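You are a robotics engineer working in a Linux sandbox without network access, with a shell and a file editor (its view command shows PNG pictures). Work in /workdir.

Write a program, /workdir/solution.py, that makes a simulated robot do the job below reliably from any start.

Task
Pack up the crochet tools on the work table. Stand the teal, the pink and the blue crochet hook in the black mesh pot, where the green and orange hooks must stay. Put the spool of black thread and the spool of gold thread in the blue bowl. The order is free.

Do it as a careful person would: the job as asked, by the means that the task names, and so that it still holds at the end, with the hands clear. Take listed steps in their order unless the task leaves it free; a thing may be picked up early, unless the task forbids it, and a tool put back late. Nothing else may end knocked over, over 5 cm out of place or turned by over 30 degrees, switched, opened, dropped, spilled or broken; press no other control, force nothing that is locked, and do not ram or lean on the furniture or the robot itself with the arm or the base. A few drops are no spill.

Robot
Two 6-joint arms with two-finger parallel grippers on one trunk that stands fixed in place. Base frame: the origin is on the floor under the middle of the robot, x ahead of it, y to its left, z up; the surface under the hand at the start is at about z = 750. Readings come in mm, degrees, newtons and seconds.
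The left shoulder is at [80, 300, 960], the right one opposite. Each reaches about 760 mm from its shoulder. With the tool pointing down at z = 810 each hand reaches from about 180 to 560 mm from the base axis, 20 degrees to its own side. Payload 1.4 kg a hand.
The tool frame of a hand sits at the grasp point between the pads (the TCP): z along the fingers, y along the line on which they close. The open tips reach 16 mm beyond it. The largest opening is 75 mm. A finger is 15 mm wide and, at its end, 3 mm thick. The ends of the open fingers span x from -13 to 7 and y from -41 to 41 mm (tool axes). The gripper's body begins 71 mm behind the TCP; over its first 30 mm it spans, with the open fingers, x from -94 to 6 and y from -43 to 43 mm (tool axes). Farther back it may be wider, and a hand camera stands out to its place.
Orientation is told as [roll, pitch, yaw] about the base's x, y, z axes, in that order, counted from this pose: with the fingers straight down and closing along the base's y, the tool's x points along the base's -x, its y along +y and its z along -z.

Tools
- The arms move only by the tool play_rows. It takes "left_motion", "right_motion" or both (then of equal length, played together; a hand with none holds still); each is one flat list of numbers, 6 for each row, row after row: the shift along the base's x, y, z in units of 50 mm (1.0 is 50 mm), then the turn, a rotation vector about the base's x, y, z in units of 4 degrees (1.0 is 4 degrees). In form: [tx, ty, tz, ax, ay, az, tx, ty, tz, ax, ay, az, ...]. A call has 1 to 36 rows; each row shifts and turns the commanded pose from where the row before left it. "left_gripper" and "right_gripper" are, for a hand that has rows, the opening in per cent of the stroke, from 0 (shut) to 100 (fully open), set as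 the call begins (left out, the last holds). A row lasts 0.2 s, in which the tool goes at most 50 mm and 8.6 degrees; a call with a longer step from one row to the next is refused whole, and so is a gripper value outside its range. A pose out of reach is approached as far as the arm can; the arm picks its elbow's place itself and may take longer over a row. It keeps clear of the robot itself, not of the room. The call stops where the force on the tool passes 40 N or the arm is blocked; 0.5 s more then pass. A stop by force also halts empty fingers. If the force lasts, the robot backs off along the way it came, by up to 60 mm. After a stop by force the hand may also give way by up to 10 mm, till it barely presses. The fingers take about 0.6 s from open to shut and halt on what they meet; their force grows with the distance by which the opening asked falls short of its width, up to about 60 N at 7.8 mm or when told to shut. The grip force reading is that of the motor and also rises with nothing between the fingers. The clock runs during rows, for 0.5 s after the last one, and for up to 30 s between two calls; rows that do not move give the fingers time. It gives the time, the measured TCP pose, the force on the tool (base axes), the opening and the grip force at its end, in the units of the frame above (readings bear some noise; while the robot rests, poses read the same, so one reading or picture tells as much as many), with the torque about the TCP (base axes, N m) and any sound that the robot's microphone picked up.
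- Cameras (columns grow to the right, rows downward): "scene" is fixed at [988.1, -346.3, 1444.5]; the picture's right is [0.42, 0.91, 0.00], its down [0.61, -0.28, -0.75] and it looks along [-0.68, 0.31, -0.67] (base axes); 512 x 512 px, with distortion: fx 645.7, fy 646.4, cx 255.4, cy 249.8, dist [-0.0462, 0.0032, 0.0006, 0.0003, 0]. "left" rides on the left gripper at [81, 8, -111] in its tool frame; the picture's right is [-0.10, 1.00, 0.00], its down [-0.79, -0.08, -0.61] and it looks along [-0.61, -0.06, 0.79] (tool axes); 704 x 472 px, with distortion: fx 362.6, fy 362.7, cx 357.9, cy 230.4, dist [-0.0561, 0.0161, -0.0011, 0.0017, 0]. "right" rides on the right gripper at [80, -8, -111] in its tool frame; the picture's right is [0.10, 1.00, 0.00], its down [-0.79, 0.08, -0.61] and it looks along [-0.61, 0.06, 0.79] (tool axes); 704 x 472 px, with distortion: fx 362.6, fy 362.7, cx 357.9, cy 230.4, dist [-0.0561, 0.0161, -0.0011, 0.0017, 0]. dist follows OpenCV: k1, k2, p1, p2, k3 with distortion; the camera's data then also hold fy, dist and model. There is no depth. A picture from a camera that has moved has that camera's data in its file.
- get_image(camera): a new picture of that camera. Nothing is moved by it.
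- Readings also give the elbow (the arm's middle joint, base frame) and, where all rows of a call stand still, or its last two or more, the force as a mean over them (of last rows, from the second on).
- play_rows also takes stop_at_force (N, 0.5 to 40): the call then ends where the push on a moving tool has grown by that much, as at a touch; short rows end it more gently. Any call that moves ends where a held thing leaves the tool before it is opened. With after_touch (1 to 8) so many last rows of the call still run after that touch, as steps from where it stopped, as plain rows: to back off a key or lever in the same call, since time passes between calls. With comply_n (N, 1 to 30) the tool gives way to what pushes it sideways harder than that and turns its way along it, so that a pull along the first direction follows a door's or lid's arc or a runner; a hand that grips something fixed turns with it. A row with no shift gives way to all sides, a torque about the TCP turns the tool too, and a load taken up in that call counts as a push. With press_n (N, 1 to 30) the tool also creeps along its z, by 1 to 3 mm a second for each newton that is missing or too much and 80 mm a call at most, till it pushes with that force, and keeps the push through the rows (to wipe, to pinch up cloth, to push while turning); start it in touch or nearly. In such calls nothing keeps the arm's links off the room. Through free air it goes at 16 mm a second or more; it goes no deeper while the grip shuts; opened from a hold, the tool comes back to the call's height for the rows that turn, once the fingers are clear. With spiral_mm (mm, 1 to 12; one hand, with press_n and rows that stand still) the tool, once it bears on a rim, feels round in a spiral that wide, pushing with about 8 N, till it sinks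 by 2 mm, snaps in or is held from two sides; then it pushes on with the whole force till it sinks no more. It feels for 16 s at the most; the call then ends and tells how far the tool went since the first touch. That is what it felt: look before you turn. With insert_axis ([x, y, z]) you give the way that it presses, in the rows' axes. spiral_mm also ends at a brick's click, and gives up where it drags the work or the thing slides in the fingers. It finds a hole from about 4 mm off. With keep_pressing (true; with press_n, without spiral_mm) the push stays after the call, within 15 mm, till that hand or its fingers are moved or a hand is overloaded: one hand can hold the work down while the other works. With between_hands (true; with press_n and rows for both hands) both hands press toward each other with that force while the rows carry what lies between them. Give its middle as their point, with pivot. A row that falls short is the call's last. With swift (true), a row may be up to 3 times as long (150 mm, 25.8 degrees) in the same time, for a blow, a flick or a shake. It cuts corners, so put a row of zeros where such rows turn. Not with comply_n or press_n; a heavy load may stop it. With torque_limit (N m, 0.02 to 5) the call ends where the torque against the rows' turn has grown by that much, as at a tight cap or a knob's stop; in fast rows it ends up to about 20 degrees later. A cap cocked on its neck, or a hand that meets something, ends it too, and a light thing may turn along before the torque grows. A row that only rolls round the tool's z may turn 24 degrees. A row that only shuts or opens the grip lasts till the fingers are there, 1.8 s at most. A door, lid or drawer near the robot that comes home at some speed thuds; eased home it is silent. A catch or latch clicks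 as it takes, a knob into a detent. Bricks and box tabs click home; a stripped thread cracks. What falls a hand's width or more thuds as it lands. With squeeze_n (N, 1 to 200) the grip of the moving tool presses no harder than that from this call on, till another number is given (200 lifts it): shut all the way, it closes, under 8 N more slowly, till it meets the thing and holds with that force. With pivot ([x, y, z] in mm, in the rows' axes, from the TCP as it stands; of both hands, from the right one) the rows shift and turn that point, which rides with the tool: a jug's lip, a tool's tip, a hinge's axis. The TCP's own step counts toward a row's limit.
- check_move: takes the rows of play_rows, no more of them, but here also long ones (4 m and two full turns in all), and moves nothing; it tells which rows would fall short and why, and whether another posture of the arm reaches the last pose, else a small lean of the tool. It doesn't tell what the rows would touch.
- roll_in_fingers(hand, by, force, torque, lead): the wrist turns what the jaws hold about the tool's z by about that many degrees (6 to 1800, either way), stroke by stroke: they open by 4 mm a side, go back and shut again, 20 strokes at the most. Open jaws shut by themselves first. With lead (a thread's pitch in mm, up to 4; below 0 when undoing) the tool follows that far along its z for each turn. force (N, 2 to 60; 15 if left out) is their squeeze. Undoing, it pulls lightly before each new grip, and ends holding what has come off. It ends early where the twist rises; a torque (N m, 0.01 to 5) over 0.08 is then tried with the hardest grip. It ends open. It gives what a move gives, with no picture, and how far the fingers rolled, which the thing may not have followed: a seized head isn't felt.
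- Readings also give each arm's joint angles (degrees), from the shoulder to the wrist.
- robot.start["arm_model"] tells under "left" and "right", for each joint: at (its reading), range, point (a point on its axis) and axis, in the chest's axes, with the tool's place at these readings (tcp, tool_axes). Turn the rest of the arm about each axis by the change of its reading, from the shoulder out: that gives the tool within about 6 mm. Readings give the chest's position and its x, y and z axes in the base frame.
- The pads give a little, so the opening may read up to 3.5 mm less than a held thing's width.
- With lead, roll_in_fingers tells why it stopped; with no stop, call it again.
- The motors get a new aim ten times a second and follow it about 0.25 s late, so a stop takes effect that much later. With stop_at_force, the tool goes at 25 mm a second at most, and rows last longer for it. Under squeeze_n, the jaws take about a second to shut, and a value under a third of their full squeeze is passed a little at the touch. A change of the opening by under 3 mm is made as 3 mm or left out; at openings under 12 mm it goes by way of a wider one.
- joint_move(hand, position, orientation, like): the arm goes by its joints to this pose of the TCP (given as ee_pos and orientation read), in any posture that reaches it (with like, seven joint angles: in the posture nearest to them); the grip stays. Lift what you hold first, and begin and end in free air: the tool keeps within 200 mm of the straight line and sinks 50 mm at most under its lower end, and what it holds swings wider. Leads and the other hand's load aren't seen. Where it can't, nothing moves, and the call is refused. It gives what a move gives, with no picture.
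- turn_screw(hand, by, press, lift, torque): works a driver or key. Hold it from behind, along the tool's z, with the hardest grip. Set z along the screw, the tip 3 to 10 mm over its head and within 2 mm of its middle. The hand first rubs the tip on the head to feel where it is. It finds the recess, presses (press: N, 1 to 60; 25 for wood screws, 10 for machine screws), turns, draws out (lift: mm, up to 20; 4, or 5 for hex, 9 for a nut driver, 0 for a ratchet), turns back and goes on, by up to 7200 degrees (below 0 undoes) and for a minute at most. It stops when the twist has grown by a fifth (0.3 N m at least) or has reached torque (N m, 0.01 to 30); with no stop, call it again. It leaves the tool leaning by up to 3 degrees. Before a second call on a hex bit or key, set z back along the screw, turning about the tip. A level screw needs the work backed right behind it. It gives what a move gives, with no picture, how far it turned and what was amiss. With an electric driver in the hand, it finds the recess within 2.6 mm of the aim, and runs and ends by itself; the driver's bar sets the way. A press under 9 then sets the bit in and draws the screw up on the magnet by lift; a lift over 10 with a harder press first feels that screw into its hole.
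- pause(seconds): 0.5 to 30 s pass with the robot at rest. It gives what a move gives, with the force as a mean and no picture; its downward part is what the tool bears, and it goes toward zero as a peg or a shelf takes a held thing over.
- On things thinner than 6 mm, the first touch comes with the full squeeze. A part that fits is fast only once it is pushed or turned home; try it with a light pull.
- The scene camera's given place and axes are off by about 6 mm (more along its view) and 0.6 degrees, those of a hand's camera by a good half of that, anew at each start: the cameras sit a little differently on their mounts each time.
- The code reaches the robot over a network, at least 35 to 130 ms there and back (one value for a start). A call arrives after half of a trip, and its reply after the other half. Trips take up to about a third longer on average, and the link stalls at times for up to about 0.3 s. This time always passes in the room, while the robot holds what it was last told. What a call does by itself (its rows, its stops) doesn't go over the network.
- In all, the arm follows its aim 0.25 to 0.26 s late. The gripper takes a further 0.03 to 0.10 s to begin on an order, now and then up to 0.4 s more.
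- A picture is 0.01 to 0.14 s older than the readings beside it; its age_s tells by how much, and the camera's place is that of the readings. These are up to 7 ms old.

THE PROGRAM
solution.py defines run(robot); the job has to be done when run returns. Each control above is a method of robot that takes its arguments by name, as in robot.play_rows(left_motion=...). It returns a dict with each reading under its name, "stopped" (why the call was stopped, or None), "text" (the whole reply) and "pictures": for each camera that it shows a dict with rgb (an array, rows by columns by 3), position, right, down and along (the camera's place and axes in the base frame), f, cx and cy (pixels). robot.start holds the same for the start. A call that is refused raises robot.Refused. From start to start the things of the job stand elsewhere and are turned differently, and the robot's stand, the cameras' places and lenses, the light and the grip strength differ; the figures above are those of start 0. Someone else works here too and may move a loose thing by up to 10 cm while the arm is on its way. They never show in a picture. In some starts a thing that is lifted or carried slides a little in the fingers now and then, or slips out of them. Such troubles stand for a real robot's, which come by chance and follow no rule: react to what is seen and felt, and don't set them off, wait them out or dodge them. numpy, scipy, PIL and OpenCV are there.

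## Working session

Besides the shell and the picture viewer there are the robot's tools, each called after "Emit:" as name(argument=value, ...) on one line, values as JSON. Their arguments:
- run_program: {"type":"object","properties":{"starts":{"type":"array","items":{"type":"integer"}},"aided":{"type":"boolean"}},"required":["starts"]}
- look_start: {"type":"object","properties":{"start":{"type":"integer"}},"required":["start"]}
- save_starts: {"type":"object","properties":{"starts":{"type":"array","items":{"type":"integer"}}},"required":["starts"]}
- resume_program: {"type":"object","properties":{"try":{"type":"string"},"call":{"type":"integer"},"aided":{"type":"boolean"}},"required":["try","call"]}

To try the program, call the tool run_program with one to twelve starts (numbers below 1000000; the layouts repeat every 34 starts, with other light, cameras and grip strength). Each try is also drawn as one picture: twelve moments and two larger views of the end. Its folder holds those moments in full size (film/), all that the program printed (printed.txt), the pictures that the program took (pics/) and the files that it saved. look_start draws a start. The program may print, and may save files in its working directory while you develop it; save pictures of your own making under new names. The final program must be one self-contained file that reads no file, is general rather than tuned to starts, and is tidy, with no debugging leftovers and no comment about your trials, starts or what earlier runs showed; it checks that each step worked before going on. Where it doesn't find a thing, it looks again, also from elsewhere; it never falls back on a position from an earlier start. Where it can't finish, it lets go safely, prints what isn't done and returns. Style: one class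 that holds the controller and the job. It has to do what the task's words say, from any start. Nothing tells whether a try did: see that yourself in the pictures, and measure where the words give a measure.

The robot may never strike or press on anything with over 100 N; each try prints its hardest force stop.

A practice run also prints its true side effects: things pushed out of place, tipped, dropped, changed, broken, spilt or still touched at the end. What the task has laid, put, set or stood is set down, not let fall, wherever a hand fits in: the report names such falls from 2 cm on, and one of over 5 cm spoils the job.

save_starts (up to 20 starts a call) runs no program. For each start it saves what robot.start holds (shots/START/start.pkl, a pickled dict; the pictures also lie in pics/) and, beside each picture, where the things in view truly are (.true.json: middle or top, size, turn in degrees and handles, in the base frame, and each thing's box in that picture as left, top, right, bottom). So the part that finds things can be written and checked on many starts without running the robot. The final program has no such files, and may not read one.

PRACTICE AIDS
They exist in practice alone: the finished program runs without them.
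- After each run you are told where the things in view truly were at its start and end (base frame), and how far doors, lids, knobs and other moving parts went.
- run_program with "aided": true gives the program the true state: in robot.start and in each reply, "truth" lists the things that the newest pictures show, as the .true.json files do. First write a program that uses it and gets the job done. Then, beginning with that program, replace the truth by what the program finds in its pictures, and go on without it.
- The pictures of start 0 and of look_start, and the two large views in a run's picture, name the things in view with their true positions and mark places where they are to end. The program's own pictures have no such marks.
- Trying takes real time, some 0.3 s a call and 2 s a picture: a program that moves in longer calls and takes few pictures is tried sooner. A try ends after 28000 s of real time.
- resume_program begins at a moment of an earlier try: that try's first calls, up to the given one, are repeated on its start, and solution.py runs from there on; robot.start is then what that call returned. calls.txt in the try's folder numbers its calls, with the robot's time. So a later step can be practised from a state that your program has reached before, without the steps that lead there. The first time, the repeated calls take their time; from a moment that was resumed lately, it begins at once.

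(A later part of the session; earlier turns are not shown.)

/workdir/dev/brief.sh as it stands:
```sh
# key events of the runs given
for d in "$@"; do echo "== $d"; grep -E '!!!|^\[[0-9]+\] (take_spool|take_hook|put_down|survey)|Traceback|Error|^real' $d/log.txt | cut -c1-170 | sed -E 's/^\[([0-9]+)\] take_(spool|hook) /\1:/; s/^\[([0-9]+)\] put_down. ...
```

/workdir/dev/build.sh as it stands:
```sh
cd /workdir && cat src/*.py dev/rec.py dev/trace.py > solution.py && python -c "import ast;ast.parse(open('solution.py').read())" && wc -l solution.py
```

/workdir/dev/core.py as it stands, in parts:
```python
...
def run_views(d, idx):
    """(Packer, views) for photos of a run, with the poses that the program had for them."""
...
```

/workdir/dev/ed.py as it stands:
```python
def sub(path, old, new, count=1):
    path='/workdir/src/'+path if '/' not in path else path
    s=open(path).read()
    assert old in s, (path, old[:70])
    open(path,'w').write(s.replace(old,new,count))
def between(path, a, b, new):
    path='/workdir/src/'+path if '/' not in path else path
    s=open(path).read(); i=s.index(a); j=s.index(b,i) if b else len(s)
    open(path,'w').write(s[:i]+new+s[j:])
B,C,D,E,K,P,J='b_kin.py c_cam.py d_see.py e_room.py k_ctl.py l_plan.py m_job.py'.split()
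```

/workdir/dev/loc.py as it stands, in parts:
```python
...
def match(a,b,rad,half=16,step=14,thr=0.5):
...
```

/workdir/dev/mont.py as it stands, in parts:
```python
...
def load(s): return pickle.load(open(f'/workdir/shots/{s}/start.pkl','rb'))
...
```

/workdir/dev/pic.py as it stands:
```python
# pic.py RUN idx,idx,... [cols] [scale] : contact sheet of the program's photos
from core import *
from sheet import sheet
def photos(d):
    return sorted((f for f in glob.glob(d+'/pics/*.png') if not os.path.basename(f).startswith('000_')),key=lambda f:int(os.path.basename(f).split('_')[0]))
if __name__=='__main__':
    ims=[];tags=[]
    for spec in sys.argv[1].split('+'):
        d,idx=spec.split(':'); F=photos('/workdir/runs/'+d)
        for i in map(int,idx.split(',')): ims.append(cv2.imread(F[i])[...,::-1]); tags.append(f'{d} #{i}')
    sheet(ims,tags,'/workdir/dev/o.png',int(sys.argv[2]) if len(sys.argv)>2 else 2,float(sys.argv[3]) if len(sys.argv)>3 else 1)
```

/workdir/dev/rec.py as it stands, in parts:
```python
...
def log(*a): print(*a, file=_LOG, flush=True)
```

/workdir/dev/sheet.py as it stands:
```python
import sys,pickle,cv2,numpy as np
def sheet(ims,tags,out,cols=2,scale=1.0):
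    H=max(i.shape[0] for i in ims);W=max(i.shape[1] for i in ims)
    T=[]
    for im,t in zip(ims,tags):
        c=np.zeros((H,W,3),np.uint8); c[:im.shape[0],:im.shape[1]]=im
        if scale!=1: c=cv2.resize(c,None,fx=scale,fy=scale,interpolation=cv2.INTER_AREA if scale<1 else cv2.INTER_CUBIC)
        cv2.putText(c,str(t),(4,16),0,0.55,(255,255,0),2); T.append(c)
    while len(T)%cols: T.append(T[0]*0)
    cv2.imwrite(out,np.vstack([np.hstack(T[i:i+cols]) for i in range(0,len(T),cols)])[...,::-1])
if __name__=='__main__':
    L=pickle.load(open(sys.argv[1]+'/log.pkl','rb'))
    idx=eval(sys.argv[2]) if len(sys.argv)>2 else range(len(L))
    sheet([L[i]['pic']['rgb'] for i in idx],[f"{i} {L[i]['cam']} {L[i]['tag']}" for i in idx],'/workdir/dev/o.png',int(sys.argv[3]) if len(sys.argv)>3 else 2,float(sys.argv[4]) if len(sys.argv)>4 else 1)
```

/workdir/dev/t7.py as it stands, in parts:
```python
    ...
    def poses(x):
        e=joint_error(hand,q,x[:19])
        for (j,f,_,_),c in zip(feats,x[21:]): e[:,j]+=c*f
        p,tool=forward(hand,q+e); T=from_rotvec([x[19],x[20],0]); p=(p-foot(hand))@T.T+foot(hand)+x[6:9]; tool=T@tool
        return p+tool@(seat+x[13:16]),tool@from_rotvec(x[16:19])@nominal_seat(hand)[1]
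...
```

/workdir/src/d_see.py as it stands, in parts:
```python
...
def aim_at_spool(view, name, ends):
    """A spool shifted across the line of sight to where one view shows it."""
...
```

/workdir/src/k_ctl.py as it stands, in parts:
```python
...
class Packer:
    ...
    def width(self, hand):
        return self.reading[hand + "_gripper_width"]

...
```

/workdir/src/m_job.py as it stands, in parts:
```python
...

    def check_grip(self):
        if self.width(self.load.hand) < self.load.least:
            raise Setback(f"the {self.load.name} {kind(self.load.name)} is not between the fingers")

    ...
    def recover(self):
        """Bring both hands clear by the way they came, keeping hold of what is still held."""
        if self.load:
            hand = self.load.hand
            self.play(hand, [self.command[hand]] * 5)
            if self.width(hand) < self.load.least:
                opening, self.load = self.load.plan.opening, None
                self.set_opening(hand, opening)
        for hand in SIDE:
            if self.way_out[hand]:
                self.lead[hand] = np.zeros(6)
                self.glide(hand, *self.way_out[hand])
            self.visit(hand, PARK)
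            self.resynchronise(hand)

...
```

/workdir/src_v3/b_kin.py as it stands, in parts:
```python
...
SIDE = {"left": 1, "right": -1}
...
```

View /workdir/dev/o.png

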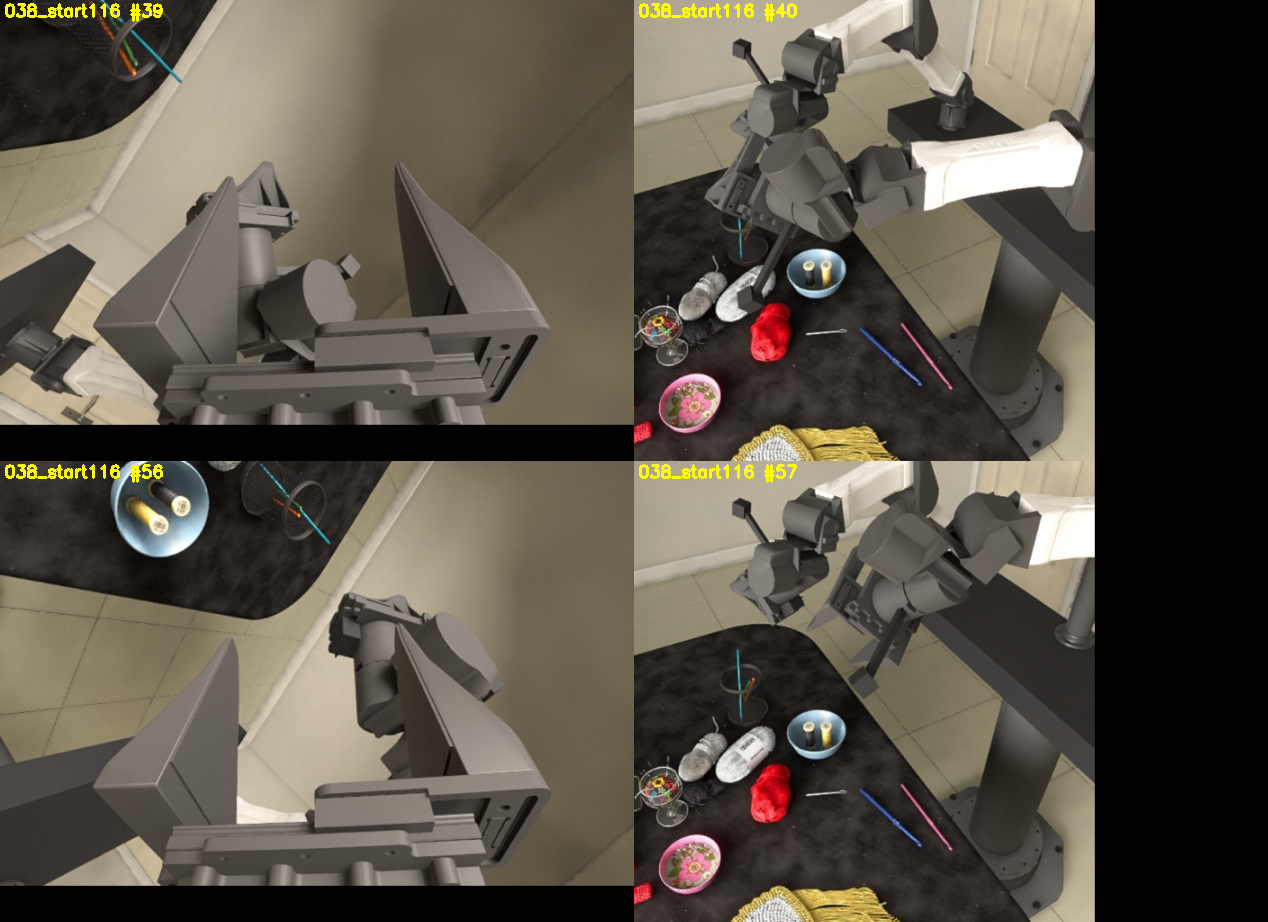

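```bash
cd /workdir/dev && cat > t43.py <<'E'
from core import *
from collections import Counter
C=Counter(); low=[]
for d in sorted(glob.glob('/workdir/runs/0[23]*')):
    if not os.path.exists(d+'/rec.pkl'): continue
    start,calls=pickle.load(open(d+'/rec.pkl','rb')); shut=dict.fromkeys(SIDE,0)
    for i,(n,kw,r) in enumerate(calls):
        for h in SIDE:
            if h+'_gripper' in kw: shut[h]=kw.get('squeeze_n',0) if kw[h+'_gripper']==0 else 0
            if shut[h] and h+'_grip_force' in r:
                w,g=r[h+'_gripper_width'],r[h+'_grip_force']
                C[(shut[h],int(np.digitize(w,[.35,.7,1.2,2,6,10,14])),int(np.digitize(g,[2,5,8,15,20,30])))]+=1
                if g<0.65*shut[h] and w>0.7 and 'start116' not in d: low.append((os.path.basename(d),i+1,shut[h],w,g))
for s in sorted({k[0] for k in C}):
    print('squeeze',s,' cols g: <2 <5 <8 <15 <20 <30 more')
    for wi,l in enumerate('<.35 <.7 <1.2 <2 <6 <10 <14 more'.split()): print('  w',l.ljust(5),[C[(s,wi,g)] for g in range(7)])
print(low[:30],len(low))
E
python t43.py
```

```text
squeeze 12  cols g: <2 <5 <8 <15 <20 <30 more
  w <.35  [0, 0, 1, 0, 0, 2, 5]
  w <.7   [0, 0, 0, 0, 0, 0, 0]
  w <1.2  [0, 0, 0, 0, 0, 0, 0]
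  w <2    [0, 0, 0, 0, 0, 0, 0]
  w <6    [0, 0, 0, 0, 0, 0, 0]
  w <10   [0, 0, 0, 0, 0, 0, 0]
  w <14   [0, 0, 0, 0, 0, 0, 0]
  w more  [0, 0, 21, 324, 15, 0, 0]
squeeze 25  cols g: <2 <5 <8 <15 <20 <30 more
  w <.35  [8, 0, 0, 0, 2, 2, 40]
  w <.7   [0, 0, 0, 0, 0, 0, 0]
  w <1.2  [88, 0, 0, 0, 0, 0, 0]
  w <2    [0, 0, 0, 0, 0, 0, 0]
  w <6    [0, 0, 0, 0, 0, 2690, 0]
  w <10   [0, 0, 0, 0, 0, 0, 0]
  w <14   [0, 0, 0, 0, 1, 1, 0]
  w more  [0, 0, 0, 0, 0, 276, 0]
[('025_start30', 93, 25, 0.9, 0.8), ('025_start30', 94, 25, 0.8, 0.1), ('025_start30', 95, 25, 0.8, 0.0), ('025_start30', 96, 25, 0.8, 0.0), ('025_start30', 97, 25, 0.8, 0.0), ('025_start30', 98, 25, 0.8, 0.5), ('025_start30', 99, 25, 0.9, 0.6), ('031_start25', 72, 12, 19.2, 7.8), ('031_start25', 73, 12, 19.2, 7.8), ('031_start25', 74, 12, 19.2, 7.4), ('031_start25', 77, 12, 19.2, 7.6), ('031_start25', 78, 12, 19.2, 7.7), ('031_start25', 79, 12, 19.2, 7.0), ('032_start12', 95, 12, 19.4, 7.0), ('032_start12', 96, 12, 19.4, 7.3), ('032_start12', 97, 12, 19.4, 7.4), ('032_start12', 100, 12, 19.4, 7.2), ('032_start12', 101, 12, 19.4, 6.8), ('032_start12', 102, 12, 19.4, 7.4), ('032_start31', 78, 12, 19.4, 7.8), ('032_start31', 80, 12, 19.4, 7.8), ('035_start59', 74, 12, 18.6, 7.4), ('035_start59', 78, 12, 18.6, 7.7), ('037_start112', 75, 12, 19.4, 7.6)] 24
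```

```bash
cd /workdir && cp -r src src_v4 && cd dev && python - <<'E'
from ed import *
sub(J,'''    def check_grip(self):
        if self.width(self.load.hand) < self.load.least:
''','''    def is_gripping(self):
        hand = self.load.hand
        return self.width(hand) > self.load.least and self.reading[hand + "_grip_force"] > 2.5

    def check_grip(self):
        if not self.is_gripping():
''')
sub(J,'''            if self.width(hand) < self.load.least:
                opening''','''            if not self.is_gripping():
                opening''')
E
cd .. && sh dev/build.sh && grep -n "least" src/m_job.py
```

```text
1912 solution.py
204:        return self.width(hand) > self.load.least and self.reading[hand + "_grip_force"] > 2.5
217:        self.load = Record(hand=hand, name=name, ends=plan.grip, plan=plan, relay=relay, tries=0, least=0.7 if is_hook(name) else 10)
```

Emit:
run_program(starts=[121,123,124,125,126,128])

```text
start 121: the program ran to its end; ended at 674 s after 282 calls; force stops 0; side effects: none; picture: runs/039_start121/film.png
truly, at the start (base frame, mm): crochet hook middle [520.0, 174.0, 752.0], turned 90.0 degrees; hook pot middle [620.0, -170.0, 799.0], turned 0.0 degrees; crochet hook middle [476.0, 45.0, 752.0], turned -5.0 degrees; crochet hook middle [482.0, 273.0, 753.0], turned 100.0 degrees; thread spool middle [717.0, 31.0, 778.0], turned 128.0 degrees; sorting bowl middle [510.0, -40.0, 773.0], turned 0.0 degrees; thread spool middle [717.0, 101.0, 778.0], turned -110.0 degrees; crochet hook middle [611.0, -160.0, 817.0], turned 95.0 degrees; crochet hook middle [627.0, -159.0, 817.0], turned 96.0 degrees; wool needle middle [565.0, 90.0, 751.0], turned 158.0 degrees; fringed eye patch middle [696.0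, 329.0, 752.0], its own corners [[581.0, 276.0, 752.0], [778.0, 224.0, 752.0], [815.0, 366.0, 752.0], [623.0, 441.0, 752.0]], 100% lying open; yarn end middle [692.0, -162.0, 751.0]; yarn skein middle [653.0, 59.0, 770.0]; banded yarn skein middle [662.0, -45.0, 774.0]; part-used yarn skein middle [736.0, -78.0, 769.0]
truly, at the end (base frame, mm): crochet hook middle [625.0, -183.0, 816.0], turned 69.0 degrees; hook pot middle [620.0, -170.0, 799.0], turned 0.0 degrees; crochet hook middle [607.0, -183.0, 820.0], turned 92.0 degrees; crochet hook middle [631.0, -152.0, 820.0], turned -62.0 degrees; thread spool middle [519.0, -45.0, 782.0], turned 135.0 degrees; sorting bowl middle [510.0, -40.0, 773.0], turned 0.0 degrees; thread spool middle [494.0, -31.0, 782.0], turned -129.0 degrees; crochet hook middle [611.0, -161.0, 817.0], turned 96.0 degrees; crochet hook middle [620.0, -160.0, 816.0], turned 103.0 degrees; wool needle middle [565.0, 90.0, 751.0], turned 158.0 degrees; fringed eye patch middle [696.0, 329.0, 752.0], its own corners [[581.0, 276.0, 752.0], [778.0, 224.0, 752.0], [815.0, 366.0, 752.0], [623.0, 441.0, 752.0]], 100% lying open
Looking again, because the blue hook is not between the fingers.
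All is packed.

start 123: the program ran to its end; ended at 470 s after 201 calls; force stops 0; side effects: none; picture: runs/039_start123/film.png
truly, at the start (base frame, mm): crochet hook middle [515.0, 127.0, 752.0], turned 86.0 degrees; hook pot middle [620.0, -220.0, 799.0], turned 0.0 degrees; crochet hook middle [441.0, 135.0, 752.0], turned 87.0 degrees; crochet hook middle [408.0, 190.0, 753.0], turned 95.0 degrees; thread spool middle [716.0, 30.0, 778.0], turned 66.0 degrees; sorting bowl middle [515.0, -89.0, 773.0], turned 10.0 degrees; thread spool middle [632.0, 118.0, 778.0], turned 163.0 degrees; crochet hook middle [611.0, -210.0, 817.0], turned 95.0 degrees; crochet hook middle [627.0, -209.0, 817.0], turned 96.0 degrees; fringed eye patch middle [696.0, 279.0, 752.0], its own corners [[581.0, 226.0, 752.0], [778.0, 174.0, 752.0], [815.0, 316.0, 752.0], [623.0, 391.0, 752.0]], 100% lying open; yarn end middle [692.0, -212.0, 751.0]; wool needle middle [565.0, 40.0, 751.0], turned 158.0 degrees; banded yarn skein middle [662.0, -95.0, 774.0]; part-used yarn skein middle [736.0, -128.0, 769.0]; yarn skein middle [653.0, 9.0, 770.0]; yarn tangle middle [760.0, -62.0, 762.0]
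truly, at the end (base frame, mm): crochet hook middle [603.0, -207.0, 819.0], turned -99.0 degrees; hook pot middle [620.0, -220.0, 799.0], turned 0.0 degrees; crochet hook middle [633.0, -199.0, 822.0], turned -56.0 degrees; crochet hook middle [627.0, -209.0, 822.0], turned -51.0 degrees; thread spool middle [524.0, -94.0, 782.0], turned 35.0 degrees; sorting bowl middle [515.0, -89.0, 773.0], turned 10.0 degrees; thread spool middle [501.0, -79.0, 782.0], turned 142.0 degrees; crochet hook middle [614.0, -210.0, 817.0], turned 92.0 degrees; crochet hook middle [622.0, -208.0, 816.0], turned 97.0 degrees; fringed eye patch middle [696.0, 279.0, 752.0], its own corners [[581.0, 226.0, 752.0], [778.0, 174.0, 752.0], [815.0, 316.0, 752.0], [623.0, 391.0, 752.0]], 100% lying open; wool needle middle [565.0, 40.0, 751.0], turned 158.0 degrees
All is packed.

start 124: the program ran to its end; ended at 509 s after 222 calls; force stops 0; side effects: none; picture: runs/039_start124/film.png
truly, at the start (base frame, mm): crochet hook middle [579.0, 120.0, 752.0], turned -1.0 degrees; hook pot middle [620.0, -170.0, 799.0], turned 0.0 degrees; crochet hook middle [440.0, 125.0, 752.0], turned 90.0 degrees; crochet hook middle [516.0, 228.0, 753.0], turned 69.0 degrees; thread spool middle [702.0, 131.0, 778.0], turned -144.0 degrees; sorting bowl middle [520.0, -30.0, 773.0], turned 103.0 degrees; thread spool middle [707.0, 172.0, 778.0], turned 116.0 degrees; crochet hook middle [611.0, -160.0, 817.0], turned 95.0 degrees; crochet hook middle [627.0, -159.0, 817.0], turned 96.0 degrees; wool needle middle [565.0, 90.0, 751.0], turned 158.0 degrees; fringed eye patch middle [696.0, 329.0, 752.0], its own corners [[581.0, 276.0, 752.0], [778.0, 224.0, 752.0],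 [815.0, 366.0, 752.0], [623.0, 441.0, 752.0]], 100% lying open; yarn end middle [692.0, -162.0, 751.0]; yarn skein middle [653.0, 59.0, 770.0]; banded yarn skein middle [662.0, -45.0, 774.0]; part-used yarn skein middle [736.0, -78.0, 769.0]
truly, at the end (base frame, mm): crochet hook middle [627.0, -184.0, 816.0], turned -115.0 degrees; hook pot middle [620.0, -170.0, 799.0], turned 0.0 degrees; crochet hook middle [608.0, -180.0, 818.0], turned 85.0 degrees; crochet hook middle [600.0, -182.0, 821.0], turned 93.0 degrees; thread spool middle [528.0, -35.0, 782.0], turned 175.0 degrees; sorting bowl middle [520.0, -30.0, 773.0], turned 103.0 degrees; thread spool middle [504.0, -22.0, 782.0], turned 92.0 degrees; crochet hook middle [615.0, -160.0, 817.0], turned 92.0 degrees; crochet hook middle [623.0, -159.0, 816.0], turned 98.0 degrees; wool needle middle [565.0, 90.0, 751.0], turned 158.0 degrees; fringed eye patch middle [696.0, 329.0, 752.0], its own corners [[581.0, 276.0, 752.0], [778.0, 224.0, 752.0], [815.0, 366.0, 752.0], [623.0, 441.0, 752.0]], 100% lying open
All is packed.

start 125: the program ran to its end; ended at 597 s after 251 calls; force stops 0; side effects: none; picture: runs/039_start125/film.png
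truly, at the start (base frame, mm): crochet hook middle [576.0, 195.0, 752.0], turned 94.0 degrees; hook pot middle [670.0, -170.0, 799.0], turned 0.0 degrees; crochet hook middle [491.0, 220.0, 752.0], turned 96.0 degrees; crochet hook middle [530.0, 145.0, 753.0], turned 90.0 degrees; thread spool middle [741.0, 133.0, 778.0], turned -166.0 degrees; sorting bowl middle [572.0, -29.0, 773.0], turned 87.0 degrees; thread spool middle [635.0, 128.0, 778.0], turned 171.0 degrees; crochet hook middle [661.0, -160.0, 817.0], turned 95.0 degrees; crochet hook middle [677.0, -159.0, 817.0], turned 96.0 degrees; wool needle middle [615.0, 90.0, 751.0], turned 158.0 degrees; fringed eye patch middle [746.0, 329.0, 752.0], its own corners [[631.0, 276.0, 752.0], [828.0, 224.0, 752.0], [865.0, 366.0, 752.0], [673.0, 441.0, 752.0]], 100% lying open; yarn end middle [742.0, -162.0, 751.0]; yarn skein middle [703.0, 59.0, 770.0]; banded yarn skein middle [712.0, -45.0, 774.0]
truly, at the end (base frame, mm): crochet hook middle [674.0, -183.0, 816.0], turned 63.0 degrees; hook pot middle [670.0, -170.0, 799.0], turned 0.0 degrees; crochet hook middle [653.0, -155.0, 820.0], turned -104.0 degrees; crochet hook middle [682.0, -151.0, 822.0], turned -65.0 degrees; thread spool middle [581.0, -34.0, 782.0], turned 169.0 degrees; sorting bowl middle [572.0, -29.0, 773.0], turned 87.0 degrees; thread spool middle [557.0, -19.0, 782.0], turned 150.0 degrees; crochet hook middle [664.0, -160.0, 817.0], turned 91.0 degrees; crochet hook middle [673.0, -159.0, 816.0], turned 98.0 degrees; wool needle middle [615.0, 90.0, 751.0], turned 158.0 degrees
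All is packed.

start 126: the program ran to its end; ended at 513 s after 220 calls; force stops 0; side effects: none; picture: runs/039_start126/film.png
truly, at the start (base frame, mm): crochet hook middle [519.0, 248.0, 752.0], turned 98.0 degrees; hook pot middle [620.0, -170.0, 799.0], turned 0.0 degrees; crochet hook middle [433.0, 37.0, 752.0], turned -91.0 degrees; crochet hook middle [466.0, 184.0, 753.0], turned 86.0 degrees; thread spool middle [656.0, 133.0, 778.0], turned -107.0 degrees; sorting bowl middle [525.0, -20.0, 773.0], turned 124.0 degrees; thread spool middle [647.0, 185.0, 778.0], turned -160.0 degrees; crochet hook middle [611.0, -160.0, 817.0], turned 95.0 degrees; crochet hook middle [627.0, -159.0, 817.0], turned 96.0 degrees; wool needle middle [565.0, 90.0, 751.0], turned 158.0 degrees; fringed eye patch middle [696.0, 329.0, 752.0], its own corners [[581.0, 276.0, 752.0], [778.0, 224.0, 752.0], [815.0, 366.0, 752.0], [623.0, 441.0, 752.0]], 100% lying open; yarn end middle [692.0, -162.0, 751.0]; yarn skein middle [653.0, 59.0, 770.0]; banded yarn skein middle [662.0, -45.0, 774.0]; part-used yarn skein middle [736.0, -78.0, 769.0]
truly, at the end (base frame, mm): crochet hook middle [602.0, -160.0, 818.0], turned 92.0 degrees; hook pot middle [620.0, -170.0, 799.0], turned 0.0 degrees; crochet hook middle [606.0, -154.0, 820.0], turned 68.0 degrees; crochet hook middle [634.0, -149.0, 824.0], turned -70.0 degrees; thread spool middle [537.0, -26.0, 782.0], turned -122.0 degrees; sorting bowl middle [525.0, -20.0, 773.0], turned 124.0 degrees; thread spool middle [508.0, -11.0, 782.0], turned 176.0 degrees; crochet hook middle [617.0, -159.0, 816.0], turned 88.0 degrees; crochet hook middle [626.0, -159.0, 817.0], turned 94.0 degrees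; wool needle middle [565.0, 90.0, 751.0], turned 158.0 degrees; fringed eye patch middle [696.0, 329.0, 752.0], its own corners [[581.0, 276.0, 752.0], [778.0, 224.0, 752.0], [815.0, 366.0, 752.0], [623.0, 441.0, 752.0]], 100% lying open
All is packed.

start 128: the program ran to its end; ended at 528 s after 229 calls; force stops 0; side effects: none; picture: runs/039_start128/film.png
truly, at the start (base frame, mm): crochet hook middle [520.0, 74.0, 752.0], turned 90.0 degrees; hook pot middle [620.0, -270.0, 799.0], turned 0.0 degrees; crochet hook middle [448.0, 118.0, 752.0], turned 91.0 degrees; crochet hook middle [478.0, 144.0, 753.0], turned 96.0 degrees; thread spool middle [720.0, 53.0, 778.0], turned -91.0 degrees; sorting bowl middle [536.0, -96.0, 773.0], turned 88.0 degrees; thread spool middle [584.0, 70.0, 778.0], turned -71.0 degrees; crochet hook middle [611.0, -260.0, 817.0], turned 95.0 degrees; crochet hook middle [627.0, -259.0, 817.0], turned 96.0 degrees; yarn end middle [692.0, -262.0, 751.0]; banded yarn skein middle [662.0, -145.0, 774.0]; fringed eye patch middle [696.0, 229.0, 752.0], its own corners [[581.0, 176.0, 752.0], [778.0, 124.0, 752.0], [815.0, 266.0, 752.0], [623.0, 341.0, 752.0]], 100% lying open; wool needle middle [565.0, -10.0, 751.0], turned 158.0 degrees; part-used yarn skein middle [736.0, -178.0, 769.0]; yarn skein middle [653.0, -41.0, 770.0]; yarn tangle middle [760.0, -112.0, 762.0]
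truly, at the end (base frame, mm): crochet hook middle [610.0, -259.0, 816.0], turned -96.0 degrees; hook pot middle [620.0, -270.0, 799.0], turned 0.0 degrees; crochet hook middle [605.0, -256.0, 820.0], turned -100.0 degrees; crochet hook middle [627.0, -284.0, 819.0], turned 71.0 degrees; thread spool middle [534.0, -87.0, 782.0], turned -97.0 degrees; sorting bowl middle [525.0, -86.0, 773.0], turned 95.0 degrees; thread spool middle [509.0, -80.0, 782.0], turned -64.0 degrees; crochet hook middle [617.0, -259.0, 816.0], turned 88.0 degrees; crochet hook middle [625.0, -259.0, 816.0], turned 93.0 degrees; yarn end middle [692.0, -262.0, 751.0]; banded yarn skein middle [662.0, -145.0, 774.0]; fringed eye patch middle [696.0, 229.0, 752.0], its own corners [[581.0, 176.0, 752.0], [778.0, 124.0, 752.0], [815.0, 266.0, 752.0], [623.0, 341.0, 752.0]], 100% lying open
All is packed.
```

```bash
cd /workdir && sh dev/brief.sh runs/039_* && grep -n -E "fit_rim bowl|^\[[0-9]+\] (take_|place_|stand_|inspect|put_)" runs/039_start128/log.txt | sed -E 's/ \[[-0-9.,]*\] ->/ ->/' | cut -c1-130
```

```text
== runs/039_start121
0:SURVEY 35:black 62:gold 88:teal 97:LAY 107:teal 140:pink 171:blue !!! [179] check_grip: the blue hook is not between the fingers 185:SURVEY 217:blue 227:LAY 238:blue real 867.8748831748962 cpu 199.31458012099998 
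== runs/039_start123
0:SURVEY 35:black 64:gold 89:teal 125:pink 158:blue real 536.9707243442535 cpu 92.54126145999999 
== runs/039_start124
0:SURVEY 35:black 62:gold 89:teal 98:LAY 106:teal 139:pink 171:blue real 633.3311116695404 cpu 109.074479056 
== runs/039_start125
0:SURVEY 35:black 60:gold 86:teal 97:LAY 105:teal 137:pink 146:LAY 154:pink 188:blue 198:LAY 207:blue real 683.2179868221283 cpu 116.905688943 
== runs/039_start126
0:SURVEY 35:black 60:gold 86:teal 96:LAY 104:teal 107:pink 144:blue 178:teal real 602.524561882019 cpu 107.41883794499999 
== runs/039_start128
0:SURVEY 35:black 63:gold 103:teal 135:pink 168:blue 177:LAY 185:blue real 627.753621339798 cpu 102.676131442 
2:[33] take_stock 
3: fit_rim bowl [531.,-99.5,796.] -> <centre=[535.6,-94.2,796.] score=0.71>
15:[35] take_spool black
42:[48] place_spool 
47: fit_rim bowl [535.6,-94.2,796.] -> <centre=[535.6,-95.8,798.9] score=0.18>
48: fit_rim bowl [535.6,-94.2,796.] -> <centre=[533.7,-92.7,798.2] score=0.75>
64:  fit_rim bowl [535.6,-94.2,796.] -> <centre=[535.8,-95.1,796.3] score=0.80>
65:  fit_rim bowl [535.6,-94.2,796.] -> <centre=[534.4,-93.6,797.1] score=0.85>
69:[63] take_spool gold
95:[74] place_spool 
100: fit_rim bowl [535.6,-94.2,796.] -> <centre=[535.1,-95.1,796.1] score=0.76>
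101: fit_rim bowl [535.6,-94.2,796.] -> <centre=[535.,-93.3,797.] score=0.81>
133:  fit_rim bowl [535.6,-94.2,796.] -> <centre=[528.3,-89.5,791.2] score=0.45>
134:  fit_rim bowl [535.6,-94.2,796.] -> <centre=[529.6,-90.3,802.5] score=0.69>
139:[103] take_hook teal
160:[113] stand_hook 
203:[135] take_hook pink
222:[144] stand_hook 
267:[168] take_hook blue
288:[177] put_down <left p[435.,-84.7,767.5] hd-90 pit23 yt0 c4.5 opening=. ends=[435.,-15.5,753.,435.,-164.5,753.]>
299:[185] take_hook blue
317:[194] stand_hook 
364:[219] inspect_bowl right
369: fit_rim bowl [535.6,-94.2,796.] -> <centre=[528.8,-85.1,799.3] score=0.45>
370: fit_rim bowl [535.6,-94.2,796.] -> <centre=[530.1,-89.8,802.5] score=0.70>
373:[222] inspect_pot 
```

```bash
cd /workdir && sed -n 95,138p runs/039_start128/log.txt | grep -v fit_rim | cut -c1-200; sed -n 42,60p runs/038_start115/log.txt | grep -E "aim_at|photo|plan_spool_drop" | cut -c1-200; grep -c "aim_at_spool" runs/03[5789]_*/log.txt | tr '\n' ' ' | sed 's/runs.//g; s/.log.txt//g'
```

```text
[74] place_spool 
 plan_spool_drop left gold [26.2,0.,35.1,-9.8,0.,-7.8] True -> <left p[511.9,-80.7,807.] hd-25 pit39 yt0 c6.3 ends=[513.5,-81.5,763.2,514.4,-81.9,819.2]>
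 [75] travel left -> at[512.7,-81.1,881.5] err[0.8,-0.4,4.6] rot0.5 w18.6 g10 F[-2.2,3.4,0.6]
 [76] photo #24 left
 [77] photo #25 scene
 [78] glide left [511.9,-80.7,831.] -> at[512.1,-81.1,830.5] err[0.2,-0.4,-0.4] rot0.4 w18.6 g10 F[4.1,-4.,1.3]
 [79] glide left [511.9,-80.7,819.] -> at[510.2,-81.1,818.9] err[-1.6,-0.4,0.] rot0.3 w18.6 g10 F[-0.8,0.8,1.1]
 [80] glide left [511.9,-80.7,807.] -> at[511.2,-81.1,806.8] err[-0.7,-0.4,-0.1] rot0.3 w18.4 g9 F[0.3,-0.3,1.6]
 [80] release 36 [0.,0.,38.]
  [81] set_opening left 36 5 -> at[511.1,-81.1,806.5] err[-0.8,-0.4,-0.4] rot0.3 w35.4 g0 F[-1.4,0.3,1.5]
  [82] glide left [511.8,-80.7,844.9] -> at[510.9,-81.,836.1] err[-0.9,-0.3,-8.7] rot0.6 w35.4 g0 F[-1.1,1.1,-2.6]
 [83] photo #26 left
 aim_at_spool gold [512.1,-81.5,792.3,513.5,-82.2,848.3] -> <ends=[510.,-78.8,784.4,511.4,-79.6,840.4] score=0.52>
 [84] glide left [511.9,-80.7,819.] -> at[512.3,-81.1,825.2] err[0.5,-0.4,6.3] rot0.7 w35.4 g0 F[-0.2,-0.6,2.6]
 [85] glide left [511.9,-80.7,803.] -> at[512.3,-80.9,806.] err[0.4,-0.2,3.1] rot0.4 w35.4 g0 F[0.6,0.5,2.]
 [86] glide left [495.5,-73.2,803.] -> at[496.1,-72.1,799.7] err[0.6,1.,-3.2] rot0.1 w35.4 g0 F[5.2,-3.9,-1.9]
 [87] glide left [503.7,-77.,845.] -> at[503.6,-75.9,838.5] err[-0.1,1.1,-6.4] rot0.7 w35.4 g0 F[-0.7,0.,-2.9]
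 [88] photo #27 left
 aim_at_spool gold [504.8,-76.2,794.7,506.1,-77.1,850.7] -> <ends=[503.3,-73.9,788.5,504.6,-74.8,844.4] score=0.45>
 [89] glide left [511.9,-80.7,819.] -> at[511.1,-80.4,825.2] err[-0.8,0.3,6.3] rot0.1 w35.4 g0 F[-5.8,4.4,1.6]
 [90] glide left [511.9,-80.7,803.] -> at[513.8,-81.7,805.] err[1.9,-1.,2.1] rot1.0 w35.4 g0 F[0.2,0.3,2.]
 [91] glide left [490.1,-70.7,803.] -> at[493.1,-71.7,799.3] err[3.,-1.,-3.6] rot0.4 w35.4 g0 F[4.6,-3.5,-1.6]
 [92] glide left [501.,-75.7,845.] -> at[501.9,-75.2,838.8] err[1.,0.5,-6.1] rot0.2 w35.4 g0 F[-0.6,-0.1,-3.3]
 [93] photo #28 left
 aim_at_spool gold [503.6,-75.8,795.,504.4,-76.4,851.] -> <ends=[501.5,-73.7,787.5,502.3,-74.3,843.5] score=0.40>
 [94] glide left [511.9,-80.7,819.] -> at[512.7,-81.4,826.] err[0.8,-0.7,7.1] rot0.3 w35.4 g0 F[-6.1,3.9,0.4]
 [95] glide left [511.9,-80.7,803.] -> at[512.4,-81.5,805.3] err[0.6,-0.8,2.4] rot0.5 w35.4 g0 F[-1.1,0.4,1.9]
 [96] glide left [486.4,-69.1,803.] -> at[487.9,-69.2,799.2] err[1.5,-0.2,-3.7] rot0.3 w35.4 g0 F[5.5,-4.1,-1.7]
 [97] glide left [499.2,-74.9,845.] -> at[499.8,-75.,840.] err[0.7,-0.2,-4.9] rot0.3 w35.4 g0 F[-1.6,0.3,-2.]
 [98] glide left [511.9,-80.7,877.] -> at[513.5,-82.6,876.1] err[1.6,-1.9,-0.9] rot0.7 w35.4 g0 F[-5.4,3.7,-0.8]
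 [98] inspect_bowl left
  plan_view left [590.1,-94.2,796.,574.1,-55.6,796.,535.6,-39.7,796.] -> <left p[515.4,-84.,947.3] hd-14 pit46 yt45 c2.3 >
  [99] travel left -> at[516.3,-84.4,942.7] err[0.9,-0.5,-4.6] rot0.5 w35.4 g0 F[0.3,0.1,-2.7]
  [100] set_opening left 75.00 -> at[516.8,-84.6,944.1] err[1.4,-0.6,-3.1] rot0.5 w74.5 g0 F[3.4,-3.2,-1.8]
  [101] photo #29 left
  [102] photo #30 scene
  find_spool gold 754.00 -> <ends=[517.8,-86.4,754.,517.8,-86.4,810.] score=0.50>
  find_spool black 754.00 -> <ends=[541.9,-95.8,754.,541.9,-95.8,810.] score=0.46>
[103] travel left -> at[331.1,337.4,984.6] err[1.1,-2.6,-0.4] rot0.5 w74.5 g0 F[3.2,-0.5,1.8]
park  -> None
 plan_spool_drop left black [32.5,0.,39.2,-8.5,0.,1.] True -> <left p[521.7,-97.4,806.] hd-41 pit48 yt0 c0.8 ends=[527.3,-102.3,755.7,526.5,-101.6,811.7]>
 [50] photo #17 left
 [51] photo #18 scene
 [57] photo #19 left
 aim_at_spool black [526.7,-101.2,784.3,526.4,-100.8,840.3] -> <ends=[533.2,-97.8,793.,532.9,-97.5,849.] score=0.36>
035_start39:4 035_start40:4 035_start42:5 035_start43:5 035_start59:4 035_start80:4 037_start103:4 037_start104:4 037_start106:4 037_start109:4 037_start112:4 037_start113:4 038_start115:6 038_start116:4 038_start117:4 038_start118:4 038_start119:4 038_start120:4 039_start121:4 039_start123:4 039_start124:4 039_start125:4 039_start126:4 039_start128:6 
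```

```bash
cd /workdir/dev && cat > t44.py <<'E'
from core import *
import re
num=lambda s: np.array([float(x) for x in s.split(',')]).reshape(2,3)
for d in sorted(glob.glob('/workdir/runs/0[23]*')):
    if not os.path.exists(d+'/poses.pkl'): continue
    L=open(d+'/log.txt').read().split('\n'); inside=False; P=pickle.load(open(d+'/poses.pkl','rb'))[0]
    for i,l in enumerate(L):
        if 'release 36' in l: inside=True
        if 'inspect_bowl' in l or '!!!' in l: inside=False
        mm=re.match(r'\s*aim_at_spool (\w+) \[([^\]]*)\] -> <ends=\[([^\]]*)\] score=([-\d.]+)',l)
        if inside and mm and float(mm[4])>0.2:
            k=int(re.search(r'#(\d+)',L[i-1])[1]); name=mm[1]
            m,(v,)=run_views(os.path.basename(d),[k])
            a=aim_at_spool(v,name,num(mm[2])); b=aim_at_spool(v,name,P[k][4][name])
            print(os.path.basename(d),k,name,'logged',mm[4],'caught %.2f shift %.1f'%(a.score,np.linalg.norm(a.ends[0]-num(mm[2])[0])),'| left %.2f shift %.1f'%(b.score,np.linalg.norm(b.ends[0]-P[k][4][name][0])))
E
python t44.py; python pic.py 039_start128:26,27+038_start115:19 3 0.6
```

```text
031_start16 19 black logged 0.59 caught 0.57 shift 12.3 | left 0.71 shift 5.3
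031_start16 20 black logged 0.30 caught 0.30 shift 10.5 | left 0.71 shift 5.9
032_start0 19 black logged 0.29 caught 0.29 shift 6.8 | left 0.61 shift 0.4
032_start9 19 black logged 0.23 caught 0.23 shift 0.2 | left 0.58 shift 0.5
035_start42 36 black logged 0.22 caught 0.22 shift 7.7 | left 0.47 shift 8.3
035_start43 19 black logged 0.30 caught 0.30 shift 2.5 | left 0.53 shift 2.0
035_start43 26 gold logged 0.45 caught 0.46 shift 7.3 | left 0.30 shift 4.6
035_start43 27 gold logged 0.21 caught 0.24 shift 3.7 | left 0.26 shift 4.4
035_start80 52 gold logged 0.28 caught 0.28 shift 5.5 | left 0.20 shift 4.7
037_start104 19 black logged 0.27 caught 0.26 shift 8.7 | left 0.51 shift 4.8
038_start115 19 black logged 0.36 caught 0.35 shift 11.2 | left 0.57 shift 1.1
038_start115 20 black logged 0.35 caught 0.36 shift 11.3 | left 0.46 shift 0.6
038_start115 21 black logged 0.42 caught 0.42 shift 10.5 | left 0.51 shift 0.8
038_start116 26 gold logged 0.23 caught 0.26 shift 6.5 | left 0.22 shift 3.9
038_start119 19 black logged 0.26 caught 0.27 shift 4.7 | left 0.28 shift 6.2
038_start120 19 black logged 0.21 caught 0.18 shift 3.7 | left 0.29 shift 1.2
039_start126 19 black logged 0.30 caught 0.30 shift 3.1 | left 0.49 shift 0.2
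039_start128 26 gold logged 0.52 caught 0.53 shift 8.6 | left 0.36 shift 2.6
039_start128 27 gold logged 0.45 caught 0.43 shift 6.9 | left 0.34 shift 8.2
039_start128 28 gold logged 0.40 caught 0.40 shift 8.0 | left 0.36 shift 7.1
```

View /workdir/dev/o.png

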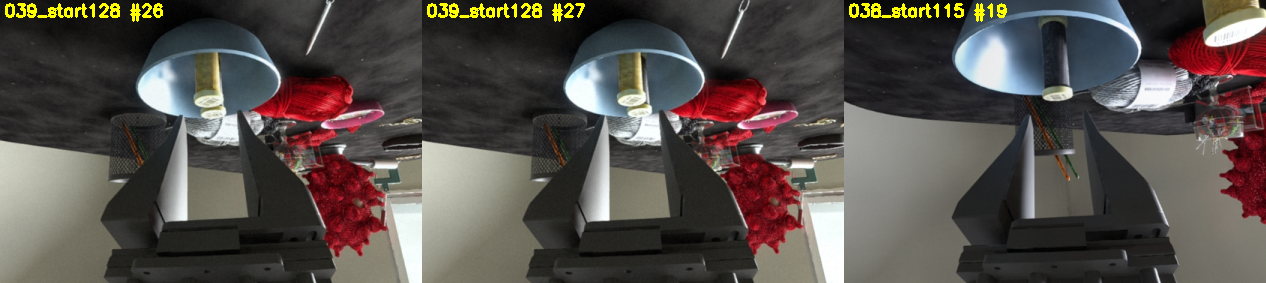

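```bash
cd /workdir/dev && grep -l "aim_at_spool" *.py | while read f; do echo "-- $f"; grep -n -E "[0-9]{3}_start" $f | cut -c1-220 | head -3; done; grep -l "not seen in the bowl" ../runs/*/log.txt ../runs/*/printed.txt 2>/dev/null | tr '\n' ' '; ls -d ../runs/02[6-9]* ../runs/030*; grep -n -E "aim_at_spool|release|plan_spool_drop" ../runs/02[6-9]*/log.txt ../runs/030*/log.txt | cut -c1-230 | head -30
```

```text
-- e6.py
-- p4.py
-- t21.py
-- t30.py
2:m,(v,)=run_views('025_start9',[17]); grip=np.array([[24.,0.,42.9],[-12.,0.,0.]])
-- t34.py
-- t44.py
-- trace.py
../runs/025_start9/log.txt ../runs/025_start9/printed.txt ../runs/026_start9
../runs/027_start9
../runs/028_start9
../runs/029_start9
../runs/030_start9grep: ../runs/02[6-9]*/log.txt: No such file or directory
grep: ../runs/030*/log.txt: No such file or directory
```

```bash
cd /workdir/dev && cat t30.py; cat e6.py | head -30; sed -n '/place_spool/,/not seen in the bowl/p' ../runs/025_start9/log.txt | head -24 | grep -v fit_rim | cut -c1-190; ls ../runs/029_start9 ../runs/029_start9/pics ../runs/030_start9/pics; cat ../runs/029_start9/printed.txt ../runs/030_start9/printed.txt | cut -c1-200 | head -20
```

```text
from core import *
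m,(v,)=run_views('025_start9',[17]); grip=np.array([[24.,0.,42.9],[-12.,0.,0.]])
p,axes=true_pose('left',v.q,m.calibration['left'])
for run in ('026','027','028','029'):
    for f in sorted(glob.glob(f'/workdir/runs/{run}_start9/pics/*left.png')):
        if '/000' in f: continue
        w=Record(**v.__dict__); w.rgb=cv2.imread(f)[...,::-1].copy(); w.arms=dict(v.arms,left=(v.q,36.)); m.prepare(w,4)
        e=carry(p,axes,grip); r=aim_at_spool(w,'black',e); print(run,f[-12:],'%.2f'%r.score,(r.ends-e)[0]@axes,(r.ends-e)[0,2].round(1))
def run(robot):
    r = Rec(robot); m = Packer(r)
    views = m.survey((0,0,0)); m.calibrate(views); m.take_stock(views)
    h='left'; name='black'
    def truth():
        T=[t for t in r.truth if t['name']=='thread spool']
        t=min(T,key=lambda t:np.linalg.norm(np.array(t['centre'])-m.things[name].mean(0))); return np.array(t['centre']),t.get('tilt')
    m.photograph('scene'); off=(m.things[name].mean(0)-truth()[0])*[1,1,0]; log('off',off, r.truth[0].keys())
    for depth,roll in [(0,0),(-2,0),(-4,0),(-5.5,0),(-7,0),(-8.5,0)]:
        try:
            m.photograph('scene'); c,tilt=truth(); top=c+off+28*UP; log('depth',depth,'roll',roll,'spool',c,tilt)
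            if c[2]<772: break
            m.things[name]=np.array([top-56*UP,top])
            b=np.degrees(np.arctan2(*(top-foot(h))[1::-1])); axes=attitude(b,66,0,roll); fw=turn(2,b)[:,0]
            corner=axes@[0,0,16.]
            p=top-UP*(4+10*abs(np.sin(np.radians(roll))))+fw*depth-corner
            m.set_opening(h,60); m.travel(h,m.solve(h,p+35*UP,axes)); m.settle(h,2.0,2)
            v=m.photograph(h); a=aim_at_spool(v,name,m.things[name]); shift=(a.ends-m.things[name])[0]; log('  look',shift,a.score,'q',m.joints(h),'room',m.clearance(h,m.solve(h,p,axes),46,skip=[name]))
            p=p+shift-fw*(shift@fw)
            m.set_opening(h,40); m.glide(h,p+12*UP,axes); m.settle(h,1.0,3); m.glide(h,p,axes,6.0); m.settle(h,1.0,3)
            e=m.pose(h)[0]-p; log('  err fw',round(e@fw,1),'z',round(e[2],1)); m.photograph(h)
            m.set_opening(h,0,7,squeeze_n=SQUEEZE); w=m.width(h); m.photograph(h); m.photograph('scene'); log('  closed',w,truth())
            m.glide(h,p+40*UP-40*fw,axes); m.photograph('scene'); log('  lifted',m.width(h),truth())
            m.glide(h,p+10*UP,axes); m.settle(h,1.0,2); m.glide(h,p,axes,6.0); m.settle(h,1.0,2); log('  back',m.width(h))
            m.set_opening(h,40,5); m.glide(h,p+35*UP,axes)
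        except Setback as e:
            log('setback', e); m.recover()
    m.park(); r.save()
[51] place_spool 
 plan_spool_drop left black [24.,0.,42.9,-12.,0.,0.] True -> <left p[517.8,-40.9,804.1] hd-37 pit39 yt0 c0.7 ends=[524.5,-45.9,755.7,525.3,-46.5,811.7]>
 [52] travel left -> at[519.1,-41.,871.7] err[1.3,-0.1,-2.3] rot0.1 w18.2 g24 F[1.7,-0.4,1.4]
 [53] photo #17 left
 [54] photo #18 scene
 [55] glide left [517.8,-40.9,828.1] -> at[516.9,-41.1,832.] err[-0.8,-0.2,3.9] rot0.1 w18.2 g23 F[1.,-0.7,1.4]
 [56] glide left [517.8,-40.9,816.1] -> at[517.3,-41.3,817.6] err[-0.4,-0.4,1.5] rot0.1 w18.2 g23 F[0.4,0.8,1.8]
 [57] glide left [517.8,-40.9,804.1] -> at[517.2,-41.,804.1] err[-0.6,-0.1,0.1] rot0.2 w18.2 g23 F[0.6,0.8,1.3]
 [57] release 36 [0.,0.,70.]
  [58] set_opening left 36 5 -> at[516.4,-40.2,801.1] err[-1.3,0.7,-3.] rot0.3 w36.1 g0 F[-3.1,2.2,1.2]
  [59] glide left [517.8,-40.9,874.] -> at[516.7,-39.9,864.9] err[-1.1,0.9,-9.1] rot0.8 w36.1 g0 F[1.,-0.6,-2.5]
 [59] inspect_bowl left
  plan_view left [567.3,-39.2,796.,551.3,-0.7,796.,512.8,15.3,796.] -> <left p[496.8,-36.3,947.3] hd-14 pit46 yt45 c2.4 >
  [60] travel left -> at[495.5,-36.4,941.5] err[-1.3,-0.1,-5.8] rot1.0 w36.1 g0 F[3.9,-5.,0.8]
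  [61] set_opening left 75.00 -> at[495.6,-36.3,941.7] err[-1.2,-0.,-5.6] rot0.9 w74.9 g0 F[4.,-4.6,-0.2]
  [62] photo #19 left
  [63] photo #20 scene
  find_spool black 754.00 -> <ends=[476.6,0.,763.,488.9,-48.1,788.9] score=0.00>
!!! [63] place_spool: the black spool is not seen in the bowl
[109] place_spool 
../runs/029_start9:
calls.txt
film
film.png
pics
printed.txt
solution.py

../runs/029_start9/pics:
077_left.json
077_left.png
079_left.json
079_left.png
082_left.json
082_left.png
084_left.json
084_left.png
086_left.json
086_left.png

../runs/030_start9/pics:
077_left.json
077_left.png
080_left.json
080_left.png
082_left.json
082_left.png
084_left.json
084_left.png
086_left.json
086_left.png
open [510.6, -59.6, 814.7] 36.1 0.0 None 
down [510.3, -58.9, 811.0] 36.1 0.1 None 
back [511.8, -59.0, 811.3] 36.1 0.3 None 
back [505.9, -55.0, 811.6] 36.1 0.0 None 
back [493.8, -45.6, 799.4] 36.1 0.1 None 
up [490.4, -42.7, 846.4] 36.1 0.0 None 
open [510.6, -59.6, 814.7] 36.1 0.0 None 
up [506.7, -56.9, 816.7] 36.1 0.1 None 
pitch [510.4, -58.6, 832.4] 36.1 0.1 None 
pitch [515.1, -62.5, 844.1] 36.1 0.0 None 
pitch [518.0, -65.2, 847.7] 36.1 0.1 None 
up [498.8, -50.1, 825.1] 36.1 0.0 None 
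```

```bash
cd /workdir/dev && python t30.py; python - <<'E'
import cv2,glob,numpy as np
F=[sorted(f for f in glob.glob(f'/workdir/runs/{r}_start9/pics/*left.png') if '/000' not in f) for r in ('026','027','028','029')]
ims=[cv2.resize(cv2.imread(f[k]),None,fx=.45,fy=.45) for k in (0,-1) for f in F]
cv2.imwrite('o.png',np.vstack([np.hstack(ims[:4]),np.hstack(ims[4:])]))
E
```

```text
026 074_left.png 0.80 [-4.3 -0.2 -2.6] 4.7
026 076_left.png 0.48 [-5.3  6.2 -2.8] 5.5
026 079_left.png 0.60 [-5.7  4.3 -3.2] 6.0
026 081_left.png 0.49 [-5.3  6.6 -2.8] 5.5
026 083_left.png 0.35 [-5.1  7.3 -2.6] 5.2
026 085_left.png 0.66 [-4.9  6.9 -2.6] 5.1
027 076_left.png 0.48 [-5.3  6.4 -2.8] 5.5
027 078_left.png 0.50 [-6.1  6.9 -3.2] 6.3
027 080_left.png 0.49 [-5.7  6.9 -3. ] 5.9
027 083_left.png 0.48 [-5.2  6.2 -2.7] 5.4
027 085_left.png 0.47 [-6.9  7.2 -3.7] 7.3
027 087_left.png 0.82 [-5.2  5.4 -2.8] 5.4
028 066_left.png 0.67 [-5.1 -0.7 -3.1] 5.6
028 073_left.png 0.63 [-5.8 -4.2 -3.7] 6.5
028 075_left.png 0.42 [ 1.3 -3.6  0.6] -1.2
028 078_left.png 0.20 [-5.8 -0.  -3.4] 6.3
029 077_left.png 0.51 [-6.1  7.  -3.2] 6.3
029 079_left.png 0.46 [-5.5  6.3 -2.9] 5.7
029 082_left.png 0.50 [-6.   7.  -3.2] 6.2
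029 084_left.png 0.14 [0.1 0.9 0.1] -0.1
029 086_left.png 0.19 [5.8 4.3 3.7] -6.5
```

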